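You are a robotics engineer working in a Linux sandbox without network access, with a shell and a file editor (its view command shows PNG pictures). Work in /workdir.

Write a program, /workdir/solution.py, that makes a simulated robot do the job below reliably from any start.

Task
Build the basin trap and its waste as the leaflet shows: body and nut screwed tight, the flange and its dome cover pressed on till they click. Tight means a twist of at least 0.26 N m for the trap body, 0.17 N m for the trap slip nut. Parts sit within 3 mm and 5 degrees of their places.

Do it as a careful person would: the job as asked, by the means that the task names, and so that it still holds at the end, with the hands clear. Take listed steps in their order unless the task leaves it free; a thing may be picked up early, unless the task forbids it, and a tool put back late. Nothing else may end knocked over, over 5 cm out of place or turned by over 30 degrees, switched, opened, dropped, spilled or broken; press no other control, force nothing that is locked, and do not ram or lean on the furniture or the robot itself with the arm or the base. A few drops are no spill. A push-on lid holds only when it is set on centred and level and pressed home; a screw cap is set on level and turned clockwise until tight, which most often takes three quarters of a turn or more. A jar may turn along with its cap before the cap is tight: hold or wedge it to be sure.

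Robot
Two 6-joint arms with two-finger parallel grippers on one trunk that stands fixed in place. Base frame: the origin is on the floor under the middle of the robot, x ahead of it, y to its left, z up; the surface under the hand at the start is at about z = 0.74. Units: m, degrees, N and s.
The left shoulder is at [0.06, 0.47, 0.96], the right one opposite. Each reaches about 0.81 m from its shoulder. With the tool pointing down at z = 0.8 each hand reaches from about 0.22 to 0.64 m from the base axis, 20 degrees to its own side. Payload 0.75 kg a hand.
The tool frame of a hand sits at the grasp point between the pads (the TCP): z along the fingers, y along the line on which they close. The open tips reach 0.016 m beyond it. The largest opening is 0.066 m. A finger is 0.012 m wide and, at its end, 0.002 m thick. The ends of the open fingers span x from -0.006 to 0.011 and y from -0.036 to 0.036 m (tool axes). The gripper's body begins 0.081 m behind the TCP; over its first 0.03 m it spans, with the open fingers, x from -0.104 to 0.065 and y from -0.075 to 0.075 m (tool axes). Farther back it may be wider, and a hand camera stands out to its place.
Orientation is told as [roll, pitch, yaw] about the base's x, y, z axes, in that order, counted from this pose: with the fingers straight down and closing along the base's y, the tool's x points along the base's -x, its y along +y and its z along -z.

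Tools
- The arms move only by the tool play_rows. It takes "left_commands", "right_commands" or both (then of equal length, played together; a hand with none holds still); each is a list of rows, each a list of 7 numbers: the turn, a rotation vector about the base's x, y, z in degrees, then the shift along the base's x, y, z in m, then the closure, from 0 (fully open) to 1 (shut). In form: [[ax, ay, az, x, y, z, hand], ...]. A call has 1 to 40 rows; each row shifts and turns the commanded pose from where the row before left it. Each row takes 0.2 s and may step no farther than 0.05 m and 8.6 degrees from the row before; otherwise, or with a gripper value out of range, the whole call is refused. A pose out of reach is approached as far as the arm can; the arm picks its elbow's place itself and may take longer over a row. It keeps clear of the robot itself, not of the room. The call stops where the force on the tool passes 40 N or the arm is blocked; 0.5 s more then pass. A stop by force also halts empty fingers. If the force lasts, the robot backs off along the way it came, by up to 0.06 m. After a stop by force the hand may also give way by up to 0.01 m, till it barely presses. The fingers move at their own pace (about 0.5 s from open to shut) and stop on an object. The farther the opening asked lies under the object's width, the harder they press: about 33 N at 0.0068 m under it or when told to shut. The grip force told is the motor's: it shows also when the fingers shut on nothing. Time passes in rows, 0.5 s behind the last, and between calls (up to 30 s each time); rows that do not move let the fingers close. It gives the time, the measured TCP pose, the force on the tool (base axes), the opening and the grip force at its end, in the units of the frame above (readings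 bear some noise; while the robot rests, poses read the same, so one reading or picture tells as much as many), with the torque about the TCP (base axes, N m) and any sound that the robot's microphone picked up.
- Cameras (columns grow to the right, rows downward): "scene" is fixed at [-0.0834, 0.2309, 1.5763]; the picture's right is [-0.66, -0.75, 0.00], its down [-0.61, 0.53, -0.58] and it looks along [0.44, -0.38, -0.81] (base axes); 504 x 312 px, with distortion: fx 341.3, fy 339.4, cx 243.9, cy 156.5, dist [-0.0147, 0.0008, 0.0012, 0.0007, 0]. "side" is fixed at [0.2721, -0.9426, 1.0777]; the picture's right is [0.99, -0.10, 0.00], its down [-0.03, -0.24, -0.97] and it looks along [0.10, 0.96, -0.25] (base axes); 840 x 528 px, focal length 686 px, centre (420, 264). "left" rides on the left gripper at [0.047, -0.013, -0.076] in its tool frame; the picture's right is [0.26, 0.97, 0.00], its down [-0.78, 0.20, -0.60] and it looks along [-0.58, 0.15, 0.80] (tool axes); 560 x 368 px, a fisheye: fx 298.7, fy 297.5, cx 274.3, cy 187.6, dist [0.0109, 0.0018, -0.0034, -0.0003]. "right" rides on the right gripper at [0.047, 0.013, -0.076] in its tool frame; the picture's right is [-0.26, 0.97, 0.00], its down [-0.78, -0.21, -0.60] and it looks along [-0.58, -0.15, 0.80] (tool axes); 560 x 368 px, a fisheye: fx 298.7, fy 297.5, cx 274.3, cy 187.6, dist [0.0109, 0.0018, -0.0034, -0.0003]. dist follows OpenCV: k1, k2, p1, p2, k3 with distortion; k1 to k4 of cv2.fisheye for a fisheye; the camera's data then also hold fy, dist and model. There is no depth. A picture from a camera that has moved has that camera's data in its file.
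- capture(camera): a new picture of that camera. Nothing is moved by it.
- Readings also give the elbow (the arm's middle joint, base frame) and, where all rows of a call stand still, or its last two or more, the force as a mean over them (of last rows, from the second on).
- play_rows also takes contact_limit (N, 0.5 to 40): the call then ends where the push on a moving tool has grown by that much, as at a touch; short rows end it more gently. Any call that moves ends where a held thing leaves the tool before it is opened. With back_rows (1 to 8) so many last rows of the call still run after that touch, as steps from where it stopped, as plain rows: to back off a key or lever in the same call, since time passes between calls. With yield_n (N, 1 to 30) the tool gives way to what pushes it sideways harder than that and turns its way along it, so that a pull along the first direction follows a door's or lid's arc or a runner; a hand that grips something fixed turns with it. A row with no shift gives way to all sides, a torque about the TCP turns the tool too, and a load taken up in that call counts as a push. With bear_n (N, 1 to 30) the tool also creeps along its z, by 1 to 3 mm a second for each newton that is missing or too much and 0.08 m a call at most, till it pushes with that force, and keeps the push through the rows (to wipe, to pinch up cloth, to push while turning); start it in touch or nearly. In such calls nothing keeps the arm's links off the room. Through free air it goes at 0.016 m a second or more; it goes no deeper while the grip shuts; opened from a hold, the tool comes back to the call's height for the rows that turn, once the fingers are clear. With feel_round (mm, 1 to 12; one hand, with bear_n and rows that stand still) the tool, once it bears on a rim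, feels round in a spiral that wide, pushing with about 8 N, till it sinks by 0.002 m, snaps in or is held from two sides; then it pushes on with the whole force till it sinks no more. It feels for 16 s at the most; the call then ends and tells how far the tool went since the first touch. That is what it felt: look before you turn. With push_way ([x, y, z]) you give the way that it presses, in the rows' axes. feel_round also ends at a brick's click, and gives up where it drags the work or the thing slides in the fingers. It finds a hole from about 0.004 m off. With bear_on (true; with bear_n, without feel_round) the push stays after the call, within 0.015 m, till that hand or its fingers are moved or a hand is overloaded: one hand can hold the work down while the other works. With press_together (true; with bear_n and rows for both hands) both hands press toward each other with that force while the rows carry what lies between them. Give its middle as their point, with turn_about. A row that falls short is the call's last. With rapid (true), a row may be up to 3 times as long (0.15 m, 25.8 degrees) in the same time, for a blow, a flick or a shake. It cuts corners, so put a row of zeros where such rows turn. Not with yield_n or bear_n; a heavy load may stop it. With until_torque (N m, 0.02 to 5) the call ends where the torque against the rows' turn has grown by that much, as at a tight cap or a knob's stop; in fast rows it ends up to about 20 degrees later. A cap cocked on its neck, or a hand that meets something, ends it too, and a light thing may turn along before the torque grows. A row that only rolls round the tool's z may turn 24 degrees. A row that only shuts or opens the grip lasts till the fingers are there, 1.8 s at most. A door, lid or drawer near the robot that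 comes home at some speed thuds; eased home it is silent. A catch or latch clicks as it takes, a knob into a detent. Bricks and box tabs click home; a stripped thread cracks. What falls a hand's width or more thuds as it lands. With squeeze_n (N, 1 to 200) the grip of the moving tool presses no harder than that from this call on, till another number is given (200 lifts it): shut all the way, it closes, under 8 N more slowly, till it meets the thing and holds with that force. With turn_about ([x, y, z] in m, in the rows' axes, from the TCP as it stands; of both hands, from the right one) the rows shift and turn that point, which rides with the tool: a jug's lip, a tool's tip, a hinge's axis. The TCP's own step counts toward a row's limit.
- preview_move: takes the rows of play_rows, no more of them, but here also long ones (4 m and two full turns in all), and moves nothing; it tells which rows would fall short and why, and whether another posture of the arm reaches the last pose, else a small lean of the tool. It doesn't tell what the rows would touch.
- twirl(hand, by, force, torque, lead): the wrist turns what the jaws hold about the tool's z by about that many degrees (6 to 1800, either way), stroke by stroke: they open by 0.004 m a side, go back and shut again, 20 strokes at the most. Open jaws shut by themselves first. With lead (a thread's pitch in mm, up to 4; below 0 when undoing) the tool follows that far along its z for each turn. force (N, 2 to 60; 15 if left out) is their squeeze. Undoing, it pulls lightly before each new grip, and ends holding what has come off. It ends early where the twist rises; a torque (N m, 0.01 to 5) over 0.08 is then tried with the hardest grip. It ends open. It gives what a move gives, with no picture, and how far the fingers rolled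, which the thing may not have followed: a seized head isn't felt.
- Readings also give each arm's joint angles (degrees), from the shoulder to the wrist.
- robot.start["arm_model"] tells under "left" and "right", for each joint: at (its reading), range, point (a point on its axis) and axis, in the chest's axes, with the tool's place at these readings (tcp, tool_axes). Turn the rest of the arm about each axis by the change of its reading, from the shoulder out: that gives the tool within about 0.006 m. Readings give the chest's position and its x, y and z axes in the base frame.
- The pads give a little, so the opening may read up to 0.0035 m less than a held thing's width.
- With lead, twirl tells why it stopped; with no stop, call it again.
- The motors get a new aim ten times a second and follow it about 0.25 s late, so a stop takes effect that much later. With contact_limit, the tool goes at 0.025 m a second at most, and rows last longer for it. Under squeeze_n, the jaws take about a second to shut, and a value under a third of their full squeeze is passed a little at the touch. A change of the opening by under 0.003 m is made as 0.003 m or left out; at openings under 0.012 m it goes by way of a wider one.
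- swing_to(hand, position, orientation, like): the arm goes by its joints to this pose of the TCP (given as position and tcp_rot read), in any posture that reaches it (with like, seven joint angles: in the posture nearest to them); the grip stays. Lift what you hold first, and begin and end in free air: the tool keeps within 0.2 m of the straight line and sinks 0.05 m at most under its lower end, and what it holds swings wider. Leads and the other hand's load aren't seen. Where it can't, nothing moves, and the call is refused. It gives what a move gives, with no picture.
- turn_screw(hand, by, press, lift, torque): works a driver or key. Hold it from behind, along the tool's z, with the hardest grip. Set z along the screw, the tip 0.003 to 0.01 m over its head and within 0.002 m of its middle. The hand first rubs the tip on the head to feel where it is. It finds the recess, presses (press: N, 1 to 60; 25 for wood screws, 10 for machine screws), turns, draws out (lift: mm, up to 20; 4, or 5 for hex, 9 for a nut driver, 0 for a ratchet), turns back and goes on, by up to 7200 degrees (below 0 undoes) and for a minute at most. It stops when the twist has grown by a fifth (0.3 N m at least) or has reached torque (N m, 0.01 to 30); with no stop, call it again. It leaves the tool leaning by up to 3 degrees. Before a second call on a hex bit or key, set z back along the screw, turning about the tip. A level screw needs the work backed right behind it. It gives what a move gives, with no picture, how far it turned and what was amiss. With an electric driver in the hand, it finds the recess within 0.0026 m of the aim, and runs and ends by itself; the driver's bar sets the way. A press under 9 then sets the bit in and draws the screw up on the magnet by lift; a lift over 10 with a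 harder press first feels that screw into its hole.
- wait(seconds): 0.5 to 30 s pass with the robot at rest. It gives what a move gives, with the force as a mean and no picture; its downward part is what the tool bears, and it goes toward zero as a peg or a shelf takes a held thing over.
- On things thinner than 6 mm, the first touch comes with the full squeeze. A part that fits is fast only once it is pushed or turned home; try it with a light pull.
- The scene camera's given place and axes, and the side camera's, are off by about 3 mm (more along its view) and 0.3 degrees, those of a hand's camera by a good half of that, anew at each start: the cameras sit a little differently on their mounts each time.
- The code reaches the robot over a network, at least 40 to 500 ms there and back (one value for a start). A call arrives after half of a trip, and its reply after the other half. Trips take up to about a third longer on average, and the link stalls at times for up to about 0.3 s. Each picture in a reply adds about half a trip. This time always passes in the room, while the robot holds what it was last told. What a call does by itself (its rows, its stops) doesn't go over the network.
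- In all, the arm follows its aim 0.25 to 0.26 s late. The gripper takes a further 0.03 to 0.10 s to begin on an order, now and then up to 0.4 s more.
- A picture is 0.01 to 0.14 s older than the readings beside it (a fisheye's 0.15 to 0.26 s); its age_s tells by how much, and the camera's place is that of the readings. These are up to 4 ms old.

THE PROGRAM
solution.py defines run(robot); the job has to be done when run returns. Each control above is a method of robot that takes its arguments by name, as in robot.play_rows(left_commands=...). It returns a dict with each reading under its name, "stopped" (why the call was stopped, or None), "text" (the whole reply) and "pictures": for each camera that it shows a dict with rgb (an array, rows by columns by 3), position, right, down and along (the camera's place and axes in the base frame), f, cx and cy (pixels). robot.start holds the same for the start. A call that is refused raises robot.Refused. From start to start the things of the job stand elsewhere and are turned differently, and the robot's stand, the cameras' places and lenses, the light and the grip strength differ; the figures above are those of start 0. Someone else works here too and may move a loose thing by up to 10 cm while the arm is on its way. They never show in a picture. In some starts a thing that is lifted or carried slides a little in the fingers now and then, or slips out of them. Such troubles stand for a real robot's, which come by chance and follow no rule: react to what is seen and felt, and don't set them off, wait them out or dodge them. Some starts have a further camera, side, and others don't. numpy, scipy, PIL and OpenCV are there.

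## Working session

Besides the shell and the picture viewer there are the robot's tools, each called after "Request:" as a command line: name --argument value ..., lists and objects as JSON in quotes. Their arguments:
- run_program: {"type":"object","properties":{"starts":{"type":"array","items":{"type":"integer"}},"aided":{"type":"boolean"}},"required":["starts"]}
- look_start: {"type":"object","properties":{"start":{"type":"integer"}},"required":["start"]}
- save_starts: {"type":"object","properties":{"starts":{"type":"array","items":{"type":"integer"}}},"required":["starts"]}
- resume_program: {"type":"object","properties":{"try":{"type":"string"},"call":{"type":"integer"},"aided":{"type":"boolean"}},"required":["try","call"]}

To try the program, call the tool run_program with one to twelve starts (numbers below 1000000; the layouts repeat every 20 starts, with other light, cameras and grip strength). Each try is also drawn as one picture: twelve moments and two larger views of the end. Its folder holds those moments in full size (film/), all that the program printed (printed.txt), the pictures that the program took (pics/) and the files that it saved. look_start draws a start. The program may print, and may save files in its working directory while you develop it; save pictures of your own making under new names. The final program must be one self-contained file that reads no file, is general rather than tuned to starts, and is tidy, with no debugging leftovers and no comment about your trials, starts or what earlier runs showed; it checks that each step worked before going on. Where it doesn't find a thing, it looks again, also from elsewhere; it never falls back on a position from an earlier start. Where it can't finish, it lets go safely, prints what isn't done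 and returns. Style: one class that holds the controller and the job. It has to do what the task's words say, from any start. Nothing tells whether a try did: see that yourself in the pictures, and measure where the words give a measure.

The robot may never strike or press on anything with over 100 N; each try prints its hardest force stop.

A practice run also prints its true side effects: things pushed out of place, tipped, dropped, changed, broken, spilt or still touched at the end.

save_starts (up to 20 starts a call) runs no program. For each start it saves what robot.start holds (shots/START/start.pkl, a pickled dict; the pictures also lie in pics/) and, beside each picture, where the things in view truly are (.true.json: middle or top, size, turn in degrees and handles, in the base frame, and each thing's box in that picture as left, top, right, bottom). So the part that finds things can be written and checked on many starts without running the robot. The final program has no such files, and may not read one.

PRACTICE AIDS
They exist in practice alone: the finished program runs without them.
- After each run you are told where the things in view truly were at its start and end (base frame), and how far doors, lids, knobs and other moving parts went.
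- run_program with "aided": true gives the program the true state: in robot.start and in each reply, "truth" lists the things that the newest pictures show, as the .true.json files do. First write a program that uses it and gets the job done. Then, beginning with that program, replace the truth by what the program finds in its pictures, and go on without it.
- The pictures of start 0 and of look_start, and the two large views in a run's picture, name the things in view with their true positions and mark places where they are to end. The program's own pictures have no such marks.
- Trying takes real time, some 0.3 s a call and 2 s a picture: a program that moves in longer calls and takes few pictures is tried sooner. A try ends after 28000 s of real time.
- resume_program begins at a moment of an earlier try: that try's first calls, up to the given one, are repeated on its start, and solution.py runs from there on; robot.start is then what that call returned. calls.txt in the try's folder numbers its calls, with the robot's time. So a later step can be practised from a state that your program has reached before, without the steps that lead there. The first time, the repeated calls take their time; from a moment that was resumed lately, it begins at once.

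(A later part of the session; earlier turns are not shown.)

```bash
cd /workdir && cat src/m_motion.py src/n_planning.py
```

```text
# ------------------------------------------------------------------ the controller

HOME = np.array([10.0, -15, 90, 0, 90, 0])
# Where the right hand goes to look over the table: x, y and z in the robot's frame, lean and roll.
SURVEY = [(0.25, -0.04, 0.95, -15, -50), (0.24, -0.24, 1.01, 20, -70), (0.23, -0.40, 0.98, 10, 60),
          (0.34, -0.37, 0.97, 10, 70), (0.38, -0.41, 0.96, 30, 100), (0.47, -0.36, 1.02, 30, 160)]
# The spots of the table that it then looks at, each from a bearing against that of its arm.
OVERVIEW = [(-0.09, -0.1, 0), (0.07, -0.1, 20), (0.08, -0.3, -40), (-0.03, -0.33, 50), (-0.1, -0.3, -70),
            (-0.15, -0.18, -45)]
FIXTURES = [("nest", 0.025, 0), ("stub", 0.095, -0.135), ("peg", 0.09, 0.15), ("long rails", -0.075, 0.13),
            ("short rails", -0.01, 0.225), ("short rails", -0.09, 0.225)]


class Setback(Exception):
    """A step did not go as planned."""


class TrapBuilder:
    """Drives both arms, keeps track of the parts and puts them together."""

    def __init__(self, robot):
        self.robot = robot
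        self.arms = [SimpleNamespace(name=hand, held=None, grip=0.0, rows=0) for hand in HANDS]
        self.fixtures = [new_part(name, pose([x, y, 0])) for name, x, y in FIXTURES]
        self.parts, self.known, self.stack, self.done = {}, {}, [], []
        self.clicked, self.tightness, self.setbacks = set(), {}, Counter()
        self.leaflet = self.site = self.step = self.offered = self.lifter = None
        self.unknown_height = 0.0
        self.chance = np.random.default_rng(0)
        self.read(robot.start)
        for arm in self.arms:
            arm.aim = arm.q
            arm.errors, arm.knowledge = -0.748 * np.eye(18)[8], np.diag(ERROR_SPREAD**-2.0)
            arm.slack = np.array([[0, -1.2, -0.4, 0, 0.1, 0], [0.13, 1.05, 0.45, 0.12, 0.25, 0.15]]).T
            arm.doubt = np.eye(2) * (0.3 * arm.slack[:, 1, None, None])**2
            start = robot.start["pictures"][arm.name]
            camera = pose(start["position"], np.column_stack([start[key] for key in ("right", "down", "along")]))
            arm.mount = inverse(forward(arm.name, arm.q)) @ camera

    # -------------------------------------------------------------- readings and rows

    def listen(self, reply):
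        if "heard: snap" in reply["text"] and self.step in CLICKING:
            self.clicked.add(self.step)
        return reply

    def read(self, reply):
        self.reply = self.listen(reply)
        for arm in self.arms:
            axes = Rotation.from_euler("xyz", reply[arm.name + "_tcp_rot"], degrees=True).as_matrix()
            arm.q = sharpened(arm.name, np.delete(reply[arm.name + "_joint angles"], 2),
                              pose(reply[arm.name + "_position"], axes @ FINGERS_DOWN))
            arm.gap = reply[arm.name + "_finger_gap"]
            if arm.held:
                arm.held.pose = self.tool(arm) @ arm.hold

    def tool(self, arm, q=None):
        """Where the tool truly is, or would be at other readings."""
        return true_tool(arm.name, arm.errors, arm.q if q is None else q)

    def joints(self, arm, tool, near=None):
        """The readings at which the tool truly has this pose; None if there are none."""
        q = backward(arm.name, inverse(base_pose(arm.name, arm.errors)) @ tool, arm.q if near is None else near)
        return q - arm.errors[:6] if q is not None and allowed(q - arm.errors[:6]) else None

    def play(self, arm, aims, **options):
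        """Send the motors through these joint angles, in rows of allowed length."""
        rows = []
        for aim in aims:
            step = step_between(forward(arm.name, arm.aim), forward(arm.name, aim))
            count = int(max(np.linalg.norm(step[:3]) / 0.045, np.linalg.norm(step[3:]) / 8.4)) + 1
            rows += [[*(np.roll(step, 3) / count).tolist(), float(arm.grip)]] * count
            arm.aim = aim
        arm.rows += len(rows)
        for first in range(0, len(rows), 40):
            self.read(self.robot.play_rows(**{arm.name + "_commands": rows[first:first + 40]}, **options))
            if self.reply["stopped"] or "out of reach" in self.reply["text"]:
                for each in self.arms:
                    if each is arm or each.name + " hand" in str(self.reply["stopped"]):
                        each.aim, each.rows = each.q, np.inf
                raise Setback("the arm was stopped: " + str(self.reply["stopped"] or "out of reach"))

    def swing(self, arm, q):
        """Go by the joints to q. This also makes the motors' aim known exactly."""
        arm.aim, arm.rows = q + arm.slack[:, 0] * leverage(arm.name, q), 0
        tool = forward(arm.name, arm.aim)
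        angles = Rotation.from_matrix(tool[:3, :3] @ FINGERS_DOWN).as_euler("xyz", degrees=True)
        self.read(self.robot.swing_to(hand=arm.name, position=tool[:3, 3].tolist(), orientation=angles.tolist(),
                                      like=np.insert(arm.aim, 2, 0).tolist()))

    def steer(self, arm, path, free=True, push=np.zeros(3)):
        """Lead the joints along a path, aiming ahead by what sag and friction hold back.
        At its corners and its end they get time to catch up."""
        start = arm.q
        steps = np.diff([start, *path], axis=0)
        ways, corners = np.clip(steps / 0.03, -1, 1), (np.abs(np.diff(steps[:, :3], axis=0)) > 1.5).any(1)
        levers, drag = [leverage(arm.name, q) for q in (start, *path)], arm.slack[:, 1]
        rests = [start, *path] + arm.slack[:, 0] * levers + strain_for(arm.name, start, push)
        aims = rests + drag * np.vstack([ways[0], ways])
        self.play(arm, [*np.repeat(aims, [1, *(1 + 2 * corners), 3], axis=0), rests[-1]])
        arm.doubt[:, 0, 0] += (drag * np.abs(path[-1] - start)[1:].max() / 50)**2 + (drag / 40)**2
        for joint in np.flatnonzero(free & (np.abs(ways[-1]) == 1) & (levers[-1] > 0.45)):
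            blend, doubt = np.array([levers[-1][joint], ways[-1, joint]]), arm.doubt[joint]
            short = np.clip(path[-1][joint] - arm.q[joint], -0.7, 0.7)
            doubt[0, 0] += max(abs(short) - 0.5, 0)**2
            gain = doubt @ blend / (blend @ doubt @ blend + 0.13**2)
            arm.slack[joint] += gain * short
            doubt -= np.outer(gain, blend @ doubt)

    def between(self, arm, start, end, pace=1.0):
        """Joint angles from start to end, a row apart."""
        travel = np.abs(end - start) @ np.linalg.norm(jacobian(arm.name, start)[:3], axis=0)
        count = int(max(travel / 0.05, np.linalg.norm(end - start) / 8) / pace) + 1
        return list(np.linspace(start, end, count + 1)[1:])

    def line(self, arm, start, goal, stride=0.02):
        """Joint angles that take the tool in a straight line to a pose; None if it can't."""
        tool, path = self.tool(arm, start), [start]
        step = step_between(tool, goal)
        count = int(max(np.linalg.norm(step[:3]) / stride, np.linalg.norm(step[3:]) / 8)) + 1
        for share in np.linspace(0, 1, count + 1)[1:]:
            path.append(self.joints(arm, nudged(tool, share * step), path[-1]))
            if path[-1] is None or np.abs(path[-1] - path[-2]).max() > 30 or path[-1][4] * path[-2][4] < 0:
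                return None
        return path[1:]

    def go(self, arm, goal, stride=0.01, **options):
        """Take the tool in a straight line to a pose."""
        path = self.line(arm, arm.q, goal, stride)
        if path is None:
            raise Setback("the %s hand cannot go straight on" % arm.name)
        self.steer(arm, path, **options)

    def settle(self, arm, goal, within=0.5 * MM, tries=5):
        """Correct the tool's pose till it is that close to the goal or, after so many tries, nearly so;
        return how close it has come."""
        for leeway in [1] * tries + [2, 2.5, 3, np.inf]:
            miss = np.linalg.norm(step_between(self.tool(arm), goal) * [1, 1, 0.5, MM, MM, MM])
            if miss < within * leeway:
                break
            self.go(arm, goal, 5 * MM)
        return miss

    def dip(self, arm, point, target, depth):
        """Take a point of the tool down through a target, and on by a depth. Every joint that moves
        lands a little off, so the wrist is trimmed first, and then the shoulder moves alone."""
        for tries_left in range(10, -1, -1):
            at, slope = slopes(lambda q: carry(self.tool(arm, q), point), arm.q, [0.01] * 6)
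            change = np.zeros(6)
            change[[1, 3, 4]] = np.linalg.lstsq(slope[:, [1, 3, 4]], target - at, rcond=0.05)[0]
            off = abs(change) * np.linalg.norm(slope, axis=0) * [0, 0, 0, 1, 1, 0] > (0.4 - 0.02 * tries_left) * MM
            if not off.any() or not tries_left:
                break
            self.steer(arm, [arm.q + change * off])
        dip = np.eye(6)[1] * (target[2] - depth - at[2]) / slope[2, 1]
        self.steer(arm, [arm.q + dip / 2, arm.q + dip], free=False)

    def lower(self, arm, goal, most, until=lambda: False):
        """Go down to a pose, pushing harder (N) where it does not give, up to the most."""
        push, stride, left = 0, 3 * MM, self.tool(arm)[2, 3] - goal[2, 3]
        while left > 0.6 * MM and push <= most and not until():
            try:
                self.go(arm, shifted(goal, Z * max(left - stride, 0)), 1.5 * MM, free=False, push=-Z * push)
            except Setback:
                if "force" in str(self.reply["stopped"]):
                    return
                raise
            before, left = left, self.tool(arm)[2, 3] - goal[2, 3]
            if before - left < 0.35 * min(stride, before):
                push, stride = push + 3, 3 * MM
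            elif not push:
                stride = min(stride + 2 * MM, 7 * MM, max(left / 2, 3 * MM))

    def ease(self, arm):
        """Stop pushing, and stay in place."""
        self.play(arm, [arm.q + arm.slack[:, 0] * leverage(arm.name, arm.q)] * 2)

    def set_grip(self, arm, gap, squeeze=200):
        arm.grip = float(np.clip(1 - gap / FULL_GAP, 0, 1))
        self.play(arm, [arm.aim], squeeze_n=squeeze)

    # -------------------------------------------------------------- looking

    def snap(self, arm):
        picture = self.listen(self.robot.capture(camera=arm.name))["pictures"][arm.name]
        lens = SimpleNamespace(focus=np.array([picture["f"], picture["fy"]]), dist=picture["dist"],
                               centre=np.array([picture["cx"], picture["cy"]]))
        shot = SimpleNamespace(hand=arm.name, q=arm.q, gap=arm.gap, lens=lens, tool=self.tool(arm),
                               camera=true_camera(arm, arm.errors, arm.q),
                               image=cv2.GaussianBlur(picture["rgb"].astype(np.float32), (0, 0), 0.7))
        shot.outline = board_outline(shot)
        return shot

    def look(self, arm):
        """A shot from where the hand is. What it shows of the board keeps the arm calibrated."""
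        shot, other = self.snap(arm), self.other(arm)
        calibrate(arm, [shot], [2, 1, 0.5, 0.5])
        shot.tool, shot.camera, shot.balance = self.tool(arm), true_camera(arm, arm.errors, arm.q), arm.balance
        close = np.linalg.norm(self.tool(other)[:3, 3] - shot.camera[:3, 3]) < 0.35
        prepare(shot, *[self.tool(other), other.gap] * int(close))
        if arm.held:
            arm.held.pose = shot.tool @ arm.hold
        return shot

    def survey(self):
        """Photograph the table from all round with each hand, and calibrate its arm from that."""
        shots = []
        for arm in self.arms:
            self.swing(arm, HOME)
        for arm in self.arms:
            side, own = MIRROR[arm.name], []
            for x, y, height, lean, roll in SURVEY:
                place = np.array([x, side * y, height - 0.748])
                heading = bearing(place - SHOULDER[arm.name])
                goal = self.joints(arm, pose(place, tool_axes(heading, lean, side * roll)))
                self.steer(arm, self.between(arm, arm.q, goal))
                own.append(self.snap(arm))
            self.steer(arm, self.between(arm, arm.q, HOME))
            shots.append(own)
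        middle = board_middle(sum(shots, []))
        for arm, own in zip(self.arms, shots):
            arm.errors[6:9] -= middle
            calibrate(arm, own, [30, 20, 12, 8, 5, 3, 2, 1.2, 0.8, 0.5, 0.5])
            arm.balance = white_balance(own)
            for shot in own:
                shot.balance = arm.balance
                prepare(shot)
        return sum(shots, [])

    # -------------------------------------------------------------- finding the way

    def other(self, arm):
        return self.arms[arm is self.arms[0]]

    def shoulder(self, arm):
        return carry(base_pose(arm.name, arm.errors), SHOULDER[arm.name])

    def parts_but(self, *but):
        return [part for part in self.parts.values() if not any(part is one for one in but)]

    def cloud(self, arm, q, gap):
        """Points on a hand and its forearm, and the room that each of them needs."""
        tool = self.tool(arm, q)
        elbow = carry(base_pose(arm.name, arm.errors), elbow_at(arm.name, q))
        forearm = np.linspace(elbow, carry(tool, -Z * HAND_LENGTH), 8)
        return np.vstack([hand_points(tool, gap), forearm]), np.r_[HAND_MARGIN, [0.045] * 8]

    def room(self, points, *but):
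        """Distance of points from the table and all that lies on it."""
        centre = points.mean(0)
        span = np.linalg.norm(points - centre, axis=1).max() + 0.12
        near = [part for part in self.parts_but(*but) + self.fixtures
                if np.linalg.norm(part.pose[:3, 3] - centre) < span]
        return np.min([points[:, 2] - floor_under(points) - self.unknown_height,
                       off_leaflet(points, self.leaflet), distance_to(points, near)], 0)

    def margins(self, arm, q, gap, but=(), load=False):
        """The room that each point of a hand, and of its load, has to spare at these joint angles."""
        points, needs = self.cloud(arm, q, gap)
        if load:
            points = np.vstack([points, carry(self.tool(arm, q) @ arm.hold, arm.held.skin)])
            needs = np.r_[needs, np.zeros(len(arm.held.skin))]
        other = self.other(arm)
        theirs, their_needs = self.cloud(other, other.q, other.gap)
        apart, index = cKDTree(theirs).query(points, distance_upper_bound=0.12)
        apart -= np.r_[their_needs, 0][index] + 0.004
        own = off_platform(carry(inverse(base_pose(arm.name, arm.errors)), points))
        return np.min([self.room(points, arm.held, *but), apart, own], 0) - needs

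    def clearance(self, arm, q):
        return self.margins(arm, q, arm.gap, load=bool(arm.held)).min()

    def way_up(self, arm, q, rise, back=0.0):
        """Joint angles that raise the tool and back it off, drawing it in as far as the arm's length asks."""
        tool = shifted(backed(self.tool(arm, q), back), Z * rise)
        wrist = carry(tool, -Z * HAND_LENGTH) - self.shoulder(arm)
        excess = np.linalg.norm(wrist[:2]) - np.sqrt(max(0.598**2 - wrist[2]**2, 0))
        return self.line(arm, q, shifted(tool, -unit(wrist * [1, 1, 0]) * max(excess, 0)), 0.03) if rise + back else []

    def route(self, arm, goal, detours=0, ample=-1.0):
        """The lowest clear path to joint angles that has ample room between rising and sinking: direct,
        by way of home or by one of some random detours. None if there is none."""
        least = min(self.clearance(arm, arm.q), self.clearance(arm, goal))
        need = min(0.015, 0.7 * least - MM, least - MM) - 0.003 * (detours > 0)
        level = self.tool(arm, goal)[2, 3] - self.tool(arm)[2, 3]
        rises = [(0, 0)] + [(rise + max(level, 0), rise + max(-level, 0)) for rise in (0, 0.04, 0.09, 0.15, 0.22)]
        ends = [(self.way_up(arm, arm.q, first, back), self.way_up(arm, goal, last, back))
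                for back in (0, 0.06) for first, last in rises]
        asides = filter(allowed, [end + self.chance.normal(0, 15, 6) for end in [arm.q, goal] * detours])
        for via, (out, into) in product([[], [HOME], *([aside] for aside in asides)], ends):
            if out is None or into is None:
                continue
            stops = [[arm.q, *out][-1], *via, [goal, *into][-1]]
            over = sum((self.between(arm, a, b) for a, b in zip(stops, stops[1:])), [])
            path = out + over + [goal, *into][::-1][1:]
            halfway = [(a + b) / 2 for a, b in zip([arm.q, *path], path)]
            checks = [(q, ample) for q in stops + over if ample > need] + [(q, need) for q in path + halfway]
            if all(self.clearance(arm, q) > room for q, room in checks):
                return path
        return None

    def travel(self, arm, goal):
        """Go to joint angles round whatever is in the way, swinging by the joints through a straight wrist."""
        if np.abs(goal - arm.q).max() < 1:
            return
        ample = min(0.028, np.linalg.norm((self.tool(arm, goal) - self.tool(arm))[:2, 3]) / 3 - 0.01)
        path = self.route(arm, goal, 0, ample) or self.route(arm, goal) or self.route(arm, goal, 40)
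        if path is None:
            raise Setback("found no clear way for the %s hand" % arm.name)
        for bend, stretch in groupby((q for q in path if abs(q[4]) > STRAIGHT_WRIST), lambda q: np.sign(q[4])):
            stretch = list(stretch)
            if bend != np.sign(arm.q[4]):
                self.swing(arm, stretch[0])
            self.steer(arm, stretch)

    def strain(self, q):
        """How awkward a posture is: near a straight elbow or wrist, or a joint's limit."""
        spare = np.minimum(q - JOINT_LOW, JOINT_HIGH - q).min()
        wrist = max(30 - abs(q[4]), 0) + 10 * (q[4] < 0) + (abs(q[3]) + abs(q[5])) / 40
        return max(50 - q[2], 0) + max(12 - spare, 0) + wrist

    def easiest(self, arm, options, gap, rise=0.0, but=(), wound=False):
        """Of some (cost, tool pose), the one that is least awkward and least crowded, with room
        to back off and to rise; None if none is clear. Wound, the wrist can turn far clockwise.
        A part lies in the fingers a little otherwise than planned, so a loaded hand makes do with less room."""
        ranked, best, least = [], None, (-4 if arm.held else -1) * MM
        for cost, tool in options:
            q = self.joints(arm, tool, HOME)
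            near = q is not None and [q, *(self.joints(arm, there, q) for there in
                                           (backed(tool, 0.03), shifted(tool, Z * rise)))]
            if near and all(at is not None for at in near):
                cost += max(map(self.strain, near)) + wound * (MIRROR[arm.name] * q[5] + 160) / 4
                ranked.append(SimpleNamespace(cost=cost, arm=arm, tool=tool, near=near))
        for option in sorted(ranked, key=lambda option: option.cost):
            if best and best.cost < option.cost + 0.5 * best.crowding:
                break
            margins = np.concatenate([self.margins(arm, q, gap, but) for q in option.near[:2]])
            option.crowding = 300 * np.linalg.norm(np.maximum(0.008 - margins, 0))
            option.cost += option.crowding + 3000 * max(0.002 - margins.min(), 0)
            if margins.min() > least and (best is None or option.cost < best.cost):
                best = option
        return best

    def viewpoint(self, arm, target, distance, lean, heading, either_way=False):
        """Joint angles from which a hand sees a point, as nearly as may be from that far, at that
        lean and along that heading; None if it can't see the point at all."""
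        options, own = [], bearing(target - self.shoulder(arm))
        sight = arm.mount[:3, :3] @ unit(np.array([0, -0.27, 1]))
        for swing, tip, scale in product(range(-90, 91, 15), (-15, 0, 15, 30, 45, 60), (1, 1.2, 1.5, 1.9)):
            axes = tool_axes(own + swing, tip)
            q = self.joints(arm, pose(target - axes @ (arm.mount[:3, 3] + sight * distance * scale), axes), HOME)
            if q is not None:
                askew = abs(wrap(2 * (own + swing - heading)) / 2 if either_way else wrap(own + swing - heading))
                options.append((40 * scale + abs(tip - lean) / 2 + askew / 3 + self.strain(q) / 4, q))
        others = [part for part in self.parts.values() if distance_to(target[None], [part])[0] > 0.02]
        for _, q in sorted(options, key=lambda option: option[0])[:120]:
            eye = true_camera(arm, arm.errors, q)[:3, 3]
            if not hidden(target[None], eye, others)[0] and self.clearance(arm, q) > 0.018 and self.route(arm, q):
                return q
        return None

    def park(self, arm):
        """Send a hand home. Over many rows, or at a stop, the motors' aim strays from what is known of it."""
        self.travel(arm, HOME)
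        if arm.rows > 100:
            self.swing(arm, HOME)

    def park_both(self):
        """Send both hands home, first the one that has a clear way."""
        for arm in sorted(self.arms, key=lambda arm: self.route(arm, HOME) is None):
            self.park(arm)
```

```bash
cd /workdir && cat dev/picsheet.py; ls runs/066_start251/pics | tail -30; ls runs/066_start251 runs/066_start251/film
```

```text
"""picsheet.py RUN START COLS CROP calls... -> v/a.png"""
import sys,glob,cv2,numpy as np
sys.path.insert(0,'/workdir/dev'); from cam0 import sheet
d=glob.glob('/workdir/runs/%03d_start%s'%(int(sys.argv[1]),sys.argv[2]))[0]; cols=int(sys.argv[3]); crop=int(sys.argv[4]); ims=[]
num=lambda f:int(f.split('/')[-1].split('_')[0])
files=sorted([f for f in glob.glob(d+'/pics/*.png') if num(f)>0],key=num)
calls=[int(l.split()[0]) for l in open(d+'/calls.txt') if 'capture' in l]
F=dict(zip(calls,files))
for n in sys.argv[5:]:
    f=F[int(n)]; im=cv2.imread(f)[::-1,::-1].copy()
    if crop: im=cv2.resize(im[max(0,230-crop//2):230+crop//2,280-crop//2:280+crop//2],(400,400),interpolation=cv2.INTER_CUBIC)
    cv2.putText(im,'%s %s'%(n,f.split('/')[-1]),(3,16),0,.55,(0,255,255),2); ims.append(im)
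cv2.imwrite('/workdir/v/a.png',sheet(ims,cols))
332_right.json
332_right.png
334_right.json
334_right.png
344_right.json
344_right.png
350_right.json
350_right.png
352_right.json
352_right.png
358_right.json
358_right.png
363_left.json
363_left.png
364_right.json
364_right.png
365_left.json
365_left.png
368_right.json
368_right.png
369_left.json
369_left.png
379_right.json
379_right.png
380_left.json
380_left.png
383_right.json
383_right.png
384_left.json
384_left.png
runs/066_start251:
calls.txt
film
film.png
pics
printed.txt
solution.py

runs/066_start251/film:
00_0s.png
01_25s.png
02_65s.png
03_89s.png
04_123s.png
05_181s.png
06_259s.png
07_327s.png
08_414s.png
09_517s.png
10_721s.png
11_814s.png
```

```bash
cd /workdir && python dev/picsheet.py 66 251 3 0 300 305 307 313 317 318 322 323 333 334 337 338
```

```text
(no output)
```

View /workdir/v/a.png

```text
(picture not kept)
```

```bash
cd /workdir && cat src/o_stock.py src/p_handling.py
```

```text
    # -------------------------------------------------------------- keeping track of the parts

    def view(self, arm, *wish):
        """Go to a viewpoint and look; a list of that one shot, or of none if there is no such place."""
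        q = self.viewpoint(arm, *wish)
        if q is None:
            return []
        self.travel(arm, q)
        return [self.look(arm)]

    def look_round(self, spots):
        """Shots of some spots by both hands, from above the height of anything that lies about,
        and clear of wherever the present step's part may sit on the stack."""
        shots, self.unknown_height, fixtures = [], 0.115, self.fixtures
        if self.offered and self.offered not in self.done:
            how = RECIPES[self.offered]
            self.fixtures = fixtures + [new_part(self.offered, pose(self.on_axis(at))) for at in (how.seat, how.meets)]
        try:
            for arm in self.arms:
                for point, swing in spots(MIRROR[arm.name]):
                    swing += self.chance.uniform(-25, 25)
                    shots += self.view(arm, point, 0.27, 10, bearing(point - self.shoulder(arm)) + swing)
                self.park(arm)
        finally:
            self.unknown_height, self.fixtures = 0.0, fixtures
        return shots

    def take_stock(self, shots=()):
        """Find every part anew. Where one is in doubt, look at its likeliest places again.
        A bare bowl counts as loose, since it may have been moved off its site."""
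        shots = [*shots, *self.look_round(
            lambda side: [(np.array([x, side * y, 0]), side * swing) for x, y, swing in OVERVIEW])]
        if self.stack:
            self.stack = [part for part in self.stack if part.name in self.done]
            self.parts = {part.name: part for part in self.stack}
            self.square_up()
            self.search_stack(shots, 5, 0.02)
        doubts = self.find_loose_parts(shots)
        if doubts:
            shots += self.look_round(lambda side: [(point, swing) for point in doubts for swing in (-45, 45)
                                                   if side * point[1] < 0.1])
            self.find_loose_parts(shots)
        if self.offered and self.offered not in self.done:
            self.find_offered_part()
        if len(self.stack) == 1:
            self.stack, self.done, self.offered = [], [], None

    def find_offered_part(self):
        """Unless the present step's part plainly lies loose, look for it on the stack from near."""
        loose, seat = self.parts.get(self.step), RECIPES[self.step].seat
        if loose and loose.worth > 0.2 and self.step not in self.clicked:
            return
        part = self.parts[self.step] = new_part(self.step, pose(self.on_axis(seat + 0.01)))
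        target, shots = self.on_axis(seat + part.height), []
        for arm in self.arms:
            shots += self.view(arm, target, 0.18, 40, bearing(target - self.shoulder(arm)))
            self.park(arm)
        self.find_stack(shots)
        if self.step == "body":
            find_spout(part, shots, self.parts_but(part))
        if self.step in self.clicked:
            self.stack.append(part)
        elif not self.find_on_stack(part, shots, 0.15 if loose and loose.worth > 0.15 else 0):
            del self.parts[self.step]
            self.parts.update({self.step: loose} if loose else {})

    def find_loose_parts(self, shots):
        """Look for each part that is not built in, first where it last was and then everywhere;
        return the places that are in doubt."""
        hull, vacant = hull_of(shots, self.leaflet)
        self.parts, doubts = {part.name: part for part in self.stack}, []
        for everywhere, name in product((False, True), sorted(SEARCH_ORDER, key=lambda name: name == self.offered)):
            if name in self.parts:
                continue
            part, found, filled = new_part(name), self.parts_but(), hull[..., HUES.get(name, GREY)]
            last = [self.known[name]] if name in self.known and name != self.offered else []
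            guesses = [known.pose for known in last]
            if everywhere:
                free = vacant & (distance_to(FIELD[:, :, 3].reshape(-1, 3), found).reshape(vacant.shape) > 0.008)
                guesses += (guess_by_spot if name in COMPACT else guess_by_shape)(part, filled, free)
            part.worth = find_part(part, guesses, shots, filled, found, self.leaflet)
            if name == "pipe":
                self.tell_ends(part, self.known.get(name))
            if part.worth > 0.15 and (everywhere or np.linalg.norm(middle_of(part) - middle_of(*last)) < 4 * MM):
                self.parts[name] = self.known[name] = part
            elif everywhere:
                doubts += map(middle_of, last + [part] * bool(part.worth))
                self.parts.update({name: part} if part.worth > 0.1 else {})
        return doubts

    def tell_ends(self, pipe, last):
        """The pipe's ends look alike, but the flange clicks only onto its top. If it lay before, it points as it
        did. If it has toppled, its foot is nearer to where it last was, or to a ledge that it can have tipped off."""
        def doubt(place):
            foot = place[:3, 3] * [1, 1, 0]
            ledge = 0.02 + min(abs(beyond_board(foot)), distance_to(foot[None], self.fixtures)[0])
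            if last:
                ledge = min(ledge, np.linalg.norm((place - last.pose)[:2, 3])) - 0.2 * place[:3, 2] @ last.pose[:3, 2]
            return ledge - place[2, 2]

        pipe.pose = min(pipe.pose, pipe.pose @ pose(Z * pipe.height, turn(X * 180)), key=doubt)

    def refit(self, part, shots, shift):
        """Fit a loose part anew within some millimetres of its known place; tell whether it is there.
        Seen from its end, a lying part hardly shows how it is turned, so what is known of that counts."""
        others, known = self.parts_but(part), part.pose
        seek(part, shots, others, sliding(part, shift, 8), 22)
        trials = [(come_to_rest(part, shots, others), part.pose)]
        if abs(known[2, 2]) < 0.9:
            part.pose = known
            seek(part, shots, others, play_of(part, [shift, shift, 2], [0, 0, 0]), 22)
            polish([(part, tumbling(part, 2, 1))], shots, others)
            trials.append((agreement(part, shots, others) + 0.07, part.pose))
        part.pose = max(trials, key=lambda trial: trial[0])[1]
        return is_seen(part, shots, others)

    def hold_freedom(self, arm, scale):
        """How a held part may lie in the fingers: a pinched ring droops, any part pivots on the pads."""
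        part, tool = arm.held, self.tool(arm)
        pivot = carry(tool, [PAD_MIDDLE, 0, TIP - part.how.depth])
        turns = [6 * scale if part.name in WALL else 1.5, 4 * scale, 3 * (part.name == "body")]
        return play_of(part, [2 * scale, 1, 2 * scale], turns, tool[:3, :3], pivot)

    def check_hold(self, arm, shot):
        """See how the held part lies in the fingers now."""
        part, trials = arm.held, []
        if not grips(arm, part):
            raise Setback("the %s is not in the hand as it should be" % part.name)
        for scale in (1, 2.5, 6):
            part.pose = shot.tool @ arm.hold
            seek(part, [shot], [], self.hold_freedom(arm, scale), int(10 + 8 * scale))
            seek(part, [shot], [], self.hold_freedom(arm, 0.7), 10)
            polish([(part, self.hold_freedom(arm, 0.7))], [shot], [])
            trials.append((agreement(part, [shot], []) - 0.012 * scale, part.pose))
        part.pose = max(trials, key=lambda trial: trial[0])[1]
        arm.hold = inverse(shot.tool) @ part.pose

    def find_stack(self, shots, shift=3):
        """Fit the stack as one within some millimetres of its known place, as the first shot has it.
        The other shots are made to agree with that."""
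        whole, others = joined(self.stack), self.parts_but(*self.stack)
        twist = 6 * ("body" in [part.name for part in self.stack])
        for share in (1, 0.3):
            seek(whole, shots, others, play_of(whole, [shift * share] * 2 + [0], [0, 0, twist * share]), 8 + 2 * shift)
        polish([(whole, play_of(whole, [2, 2, 0], [0, 0, twist / 3]))], shots, others, MM)
        move_along(self.stack, whole.pose)
        return agreement(whole, shots, others)

    def search_stack(self, shots, steps, pitch):
        """Find the stack and its spout within so many steps of its known place, or raise a setback."""
        whole, trials = joined(self.stack), []
        start, body = whole.pose, self.parts.get("body")
        for x, y in product(np.arange(-steps, steps + 1) * pitch, repeat=2):
            whole.pose = shifted(start, [x, y, 0])
            near = shots if len(shots) < 4 else nearest_shots(shots, whole.pose[:3, 3], 4)
            score = seek(whole, near, [], play_of(whole, [0.55 * pitch / MM] * 2 + [0], [0, 0, 0]), 18)
            trials.append((score + 0.02 * (x == y == 0), whole.pose, near))
        _, whole.pose, near = max(trials, key=lambda trial: trial[0])
        move_along(self.stack, whole.pose)
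        if any(part is body for part in self.stack):
            find_spout(body, near, self.parts_but(body))
        if self.find_stack(near) < 0.05:
            raise Setback("the stack is not to be seen")

    def square_up(self):
        """Think of the built parts as being home, on the bowl's axis."""
        foot = self.stack[0].pose[:3, 3] * [1, 1, 0]
        for part in self.stack:
            if part.name in self.done:
                part.pose = pose(foot + Z * part.how.seat, turn(Z * bearing(part.pose[:3, 0])))

    def on_axis(self, height):
        """The point at that height on the axis of the part that the present step's part goes onto."""
        base = self.parts[RECIPES[self.step].onto].pose
        return carry(base, Z * (height - base[2, 3]) / base[2, 2])

    def stack_top(self):
        return max(part.pose[2, 3] + part.height for part in self.stack)

    def find_on_stack(self, part, shots, least=0.0):
        """Look along the stack for a part that fits at least so well; tell whether it is there. It then counts
        to the stack, but for a washer that hangs askew from the pipe's rim: a push might throw that off."""
        self.stack = [other for other in self.stack if other is not part]
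        how, trials, others = part.how, [], self.parts_but(part)
        level = [pose(self.on_axis(height), turn(Z * bearing(part.pose[:3, 0])))
                 for height in np.arange(how.seat, max(how.meets, how.freed) + 4 * MM, 3 * MM)]
        askew = [pose(self.on_axis(how.meets - 0.004), turn(spoke * tip))
                 for spoke in circle(16) for tip in (15, 25, 35)]
        for part.pose in level + askew * (part.name == "washer"):
            seek(part, shots, others, play_of(part, [1.5, 1.5, 2], [4, 4, 15 * (part.name == "body")]), 12)
            polish([(part, tumbling(part, 1, 3))], shots, others)
            trials.append((agreement(part, shots, others), part.pose))
        for worth, part.pose in sorted(trials, key=lambda trial: -trial[0])[:4]:
            if worth > least and is_seen(part, shots, others):
                hangs = angle(part.pose[:3, 2], Z) > 18 and highest_foot(part) > how.meets
                self.stack += [part] * int(not hangs)
                return True
        return False

    def watch(self, arm, height):
        """Have the other hand look at the stack at that height, across this hand's own view."""
        watcher, target = self.other(arm), self.stack[0].pose[:3, 3] + Z * height
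        return self.view(watcher, target, 0.16, 50, bearing(self.tool(arm)[:3, 1]), True)

    def height_over_seat(self, part, shots):
        """How far a part on the stack is from home, its lean counted in."""
        if not self.find_on_stack(part, shots) or part is not self.stack[-1]:
            raise Setback("the %s does not sit on the stack" % part.name)
        return (highest_foot(part) + part.pose[2, 3]) / 2 - part.how.seat

    def inspect(self, arm, part):
        """See with both hands where a part has got to on the stack; return how far it is from home."""
        shots = [self.look(arm), *self.watch(arm, part.how.seat + part.height)]
        self.stack = [other for other in self.stack if other is not part]
        self.find_stack(shots)
        return self.height_over_seat(part, shots)

    # -------------------------------------------------------------- taking and putting

    def grasp_cost(self, part, tool):
        """What speaks against a grasp: fingers that don't close level, or that close on the rails under the ring.
        After repeated setbacks chance has a say, so that another grasp gets tried."""
        cost = 25 * abs(tool[2, 1]) + self.chance.uniform(0, 10 * max(self.setbacks[self.step] - 1, 0))
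        if part.name == "ring":
            cost += 5000 * max(0.004 - distance_to(hand_points(tool, part.how.width), self.fixtures).min(), 0)
        return cost

    def plan(self, part, places, most_slant, rise, wound=False):
        """The easiest way to take a part and bring it to one of some (cost, pose); None if there is none."""
        plans, name = [], part.name
        gap, but = opening_for(part), [part] * (name in WALL)
        for arm, slant, side in product(self.arms, range(-most_slant, most_slant + 1, 10),
                                        (-1, 1) if name in WALL else (0,)):
            tools = [off_floor(part.pose @ grasp(part, around, slant, side)) for around in range(0, 360, 15)]
            take = self.easiest(arm, [(self.grasp_cost(part, tool), tool) for tool in tools if tool[2, 2] < -0.2],
                                gap, 0.02, but)
            if take:
                take.grasp = inverse(part.pose) @ take.tool
                put = self.easiest(arm, [(cost, off_floor(place @ take.grasp)) for cost, place in places],
                                   gap, rise, [part, *self.stack * (name in WALL)], wound)
                if put:
                    take.stretched = min(q[2] for q in put.near) < JOINT_LOW[2] + 12
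                    plans.append((take.cost + put.cost + abs(slant) * (0.6 if name in WALL else 0.2), take))
        return min(plans, key=lambda plan: plan[0])[1] if plans else None

    def pick(self, part, take):
        """Take a part as planned and lift it. Tell whether that was done: the plan may not suit
        the part as it is seen from near."""
        arm, how = take.arm, part.how
        hovers = [self.joints(arm, backed(take.tool, distance), take.near[0]) for distance in (0.06, 0.045)]
        self.travel(arm, next(q for q in [*hovers, take.near[1]] if q is not None))
        self.set_grip(arm, FULL_GAP)
        shot = self.look(arm)
        if not self.refit(part, [shot], 7):
            raise Setback("the %s is not where it was" % part.name)
        q = self.joints(arm, part.pose @ take.grasp)
        if q is None or self.margins(arm, q, opening_for(part), [part] * (part.name in WALL)).min() < -2 * MM:
            return False
        stands_out = part.height - how.grip if take.grasp[2, 2] < 0 else how.grip
        tips_clear = min(stands_out + how.depth + 6 * MM + 0.02 * np.hypot(*take.grasp[:2, 2]), 0.03)
        self.settle(arm, backed(part.pose @ take.grasp, tips_clear), MM, 2)
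        if not self.refit(part, [self.look(arm), shot][:1 + (part.pose[2, 2] < 0.999)], 3):
            raise Setback("the %s has been moved" % part.name)
        self.set_grip(arm, opening_for(part))
        self.settle(arm, part.pose @ take.grasp, *((0.55 * MM, 9) if part.name in WALL else (0.7 * MM, 4)))
        self.close_on(arm, part)
        arm.held, arm.hold, arm.source = part, inverse(self.tool(arm)) @ part.pose, self.tool(arm)
        arm.hold[1, 3] += (inverse(take.grasp) - arm.hold)[1] @ [0, 0, how.grip, 1]
        lift = self.way_up(arm, arm.q, 0.025) or [take.near[2]]
        arm.over_source = lift[-1]
        self.steer(arm, lift)
        self.check_hold(arm, self.look(arm))
        return True

    def close_on(self, arm, part):
        self.set_grip(arm, 0, part.how.squeeze)
        self.play(arm, [arm.aim] * 3)
        if not grips(arm, part):
            raise Setback("the fingers did not close on the %s as they should" % part.name)

    def let_go(self, arm, gap, distance=0.03):
        """Open the fingers where they are, and draw them back."""
        self.ease(arm)
        arm.held = None
        self.set_grip(arm, gap)
        self.draw_back(arm, distance)

    def draw_back(self, arm, distance):
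        self.steer(arm, self.way_up(arm, arm.q, 0, distance) or self.way_up(arm, arm.q, 0, distance / 2) or [arm.q])

    def bring(self, arm, places, rise, wound=False):
        """Take the held part to that far over the easiest of some (cost, pose); return that pose."""
        part = arm.held
        put = self.easiest(arm, [(cost, off_floor(place @ inverse(arm.hold))) for cost, place in places],
                           opening_for(part), rise, self.stack * (part.name in WALL), wound)
        if put is None:
            raise Setback("the %s cannot be brought to its place as it is held" % part.name)
        self.travel(arm, put.near[2])
        return put.tool @ arm.hold

    def tool_for(self, arm, foot, axis=Z):
        """The tool's pose that puts the held part's foot at a point, with its axis along a way."""
        rotation = (self.tool(arm) @ arm.hold)[:3, :3]
        return pose(foot, turn_onto(rotation[:, 2], axis) @ rotation) @ inverse(arm.hold)

    def set_down(self, arm, places):
        """Put the held part on the board, in the easiest of some (cost, pose)."""
        part, place = arm.held, self.bring(arm, places, 0.02)
        self.check_hold(arm, self.look(arm))
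        goal = self.tool_for(arm, place[:3, 3], place[:3, 2])
        self.settle(arm, shifted(goal, Z * 0.006), MM, 2)
        self.lower(arm, shifted(goal, -Z * 1.5 * MM), 3)
        self.let_go(arm, opening_for(part))
        self.set_grip(arm, FULL_GAP)
        if not self.refit(part, [self.look(arm)], 4):
            raise Setback("the %s did not stay where it was put" % part.name)

    def board_spots(self, margin):
        spots = FIELD[::3, ::3, 0].reshape(-1, 3) * [1, 1, 0]
        return spots[beyond_board(spots) < -margin]

    def reaches(self, spots):
        """How far spots lie from each shoulder, as seen from above."""
        return np.array([np.linalg.norm((spots - self.shoulder(arm))[:, :2], axis=1) for arm in self.arms])

    def off_platform(self, spots):
        return off_platform(carry(inverse(base_pose(HANDS[0], self.arms[0].errors)), spots))

    def free_spots(self, part, radius, suits=lambda spot: True):
        """For each hand a few empty spots of the board, away from the site and within easy reach, as (cost, spot)."""
        spots, chosen = self.board_spots(min(radius, 0.03) + 0.008), []
        others = self.parts_but(part) + self.fixtures
        room = np.min([distance_to(spots + Z * height, others) for height in (0.003, 0.03)], 0) - radius
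        crowding = 500 * np.maximum(0.04 - room, 0) + 500 * np.maximum(0.07 - self.off_platform(spots), 0)
        crowding[(room < 0.01) | (np.linalg.norm(spots - self.site, axis=1) < radius + 0.085)] = np.inf
        for reach in self.reaches(spots):
            costs, own = crowding + 300 * np.maximum(reach - 0.47, 0), []
            while len(own) < 4 and costs.min() < 80:
                cost, spot = costs.min(), spots[costs.argmin()]
                costs[np.linalg.norm(spots - spot, axis=1) < 0.05] = np.inf
                own += [(cost, spot)] if suits(spot) else []
            chosen += own
        return chosen

    def upright_places(self, part, *suits):
        radius = np.linalg.norm(part.skin[:, :2], axis=1).max()
        spots = self.free_spots(part, min(radius, 0.04), *suits)
        return [(cost, place) for cost, spot in spots for place in all_round(spot)
                if self.room(carry(shifted(place, Z * 0.01), part.skin), part).min() > 0.007]

    def lying_places(self, part):
        """Places for a part to lie with its top toward a shoulder, best ones from where it can be stood up."""
        rotation, rolls, places, upright = part.pose[:3, :3], [0], [], self.upright_places(part)
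        if abs(rotation[2, 2]) > 0.5:
            rotation, rolls = turn(X * LYING.get(part.name, 90)), range(0, 360, 30 if len(part.pieces) == 1 else 360)
        for (cost, spot), swing in product(self.free_spots(part, part.height / 2), range(-90, 91, 30)):
            homeward = min((self.shoulder(arm) - spot for arm in self.arms), key=np.linalg.norm)
            yaw = bearing(homeward) - bearing(rotation[:, 2]) + swing
            place = shifted(rested(part, turn(Z * yaw) @ rotation), spot)
            if self.room(carry(shifted(place, Z * 0.01), part.skin), part).min() > 0.005:
                cost += abs(swing) / 3 + 100 * (self.plan(new_part(part.name, place), upright, 120, 0.02) is None)
                places += [(cost, place @ pose(rotation=turn(Z * roll))) for roll in rolls]
        return places

    def restage(self, part, suits=lambda spot: True):
        """Stand a part upright on a free spot, best on one that suits what is to come. If no hand can,
        lay it so that one can next time. Tell whether a way was found."""
        self.park_both()
        usual, upturned = part.how, part.pose[2, 2] < -0.7
        holds = [(usual, 120)] * (not upturned) + [(how, 160) for how in LOW_GRIPS.get(part.name, [usual])]
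        wishes = (lambda part: self.upright_places(part, suits), self.upright_places, self.lying_places)
        for (part.how, most_slant), places_for in product(holds, wishes):
            places = places_for(part)
            take = self.plan(part, places, most_slant, 0.02)
            if take:
                if self.pick(part, take):
                    self.set_down(take.arm, places)
                break
        part.how = usual
        return take is not None

    def make_room(self, part):
        """Move away one of the loose parts that crowd a part; tell whether a way was found."""
        skin = carry(part.pose, part.skin)
        crowd = [(distance_to(skin, [other]).min(), other.name) for other in self.parts_but(part, *self.stack)
                 if other.height > 0.01]
        return any(self.restage(self.parts[name], lambda spot: distance_to(spot[None], [part])[0] > 0.1)
                   for distance, name in sorted(crowd) if distance < 0.06)

    def fetch(self, part, places, rise, wound=False):
        """Take a part so that it can go to one of some places; return the arm. Move it first if need be,
        or if the arm would have no length to spare for the part's turning in the fingers."""
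        def suits(spot):
            take = self.plan(new_part(part.name, pose(spot)), places, RECIPES[part.name].slant, rise, wound)
            return take and not take.stretched

        for attempt in range(6):
            self.park_both()
            take = self.plan(part, places, part.how.slant, rise, wound)
            if take and take.stretched and attempt < 2 and self.restage(part, suits):
                continue
            if take:
                if self.pick(part, take):
                    return take.arm
            elif not (self.restage(part, suits) or self.make_room(part)):
                break
        raise Setback("found no way to take the %s" % part.name)
```

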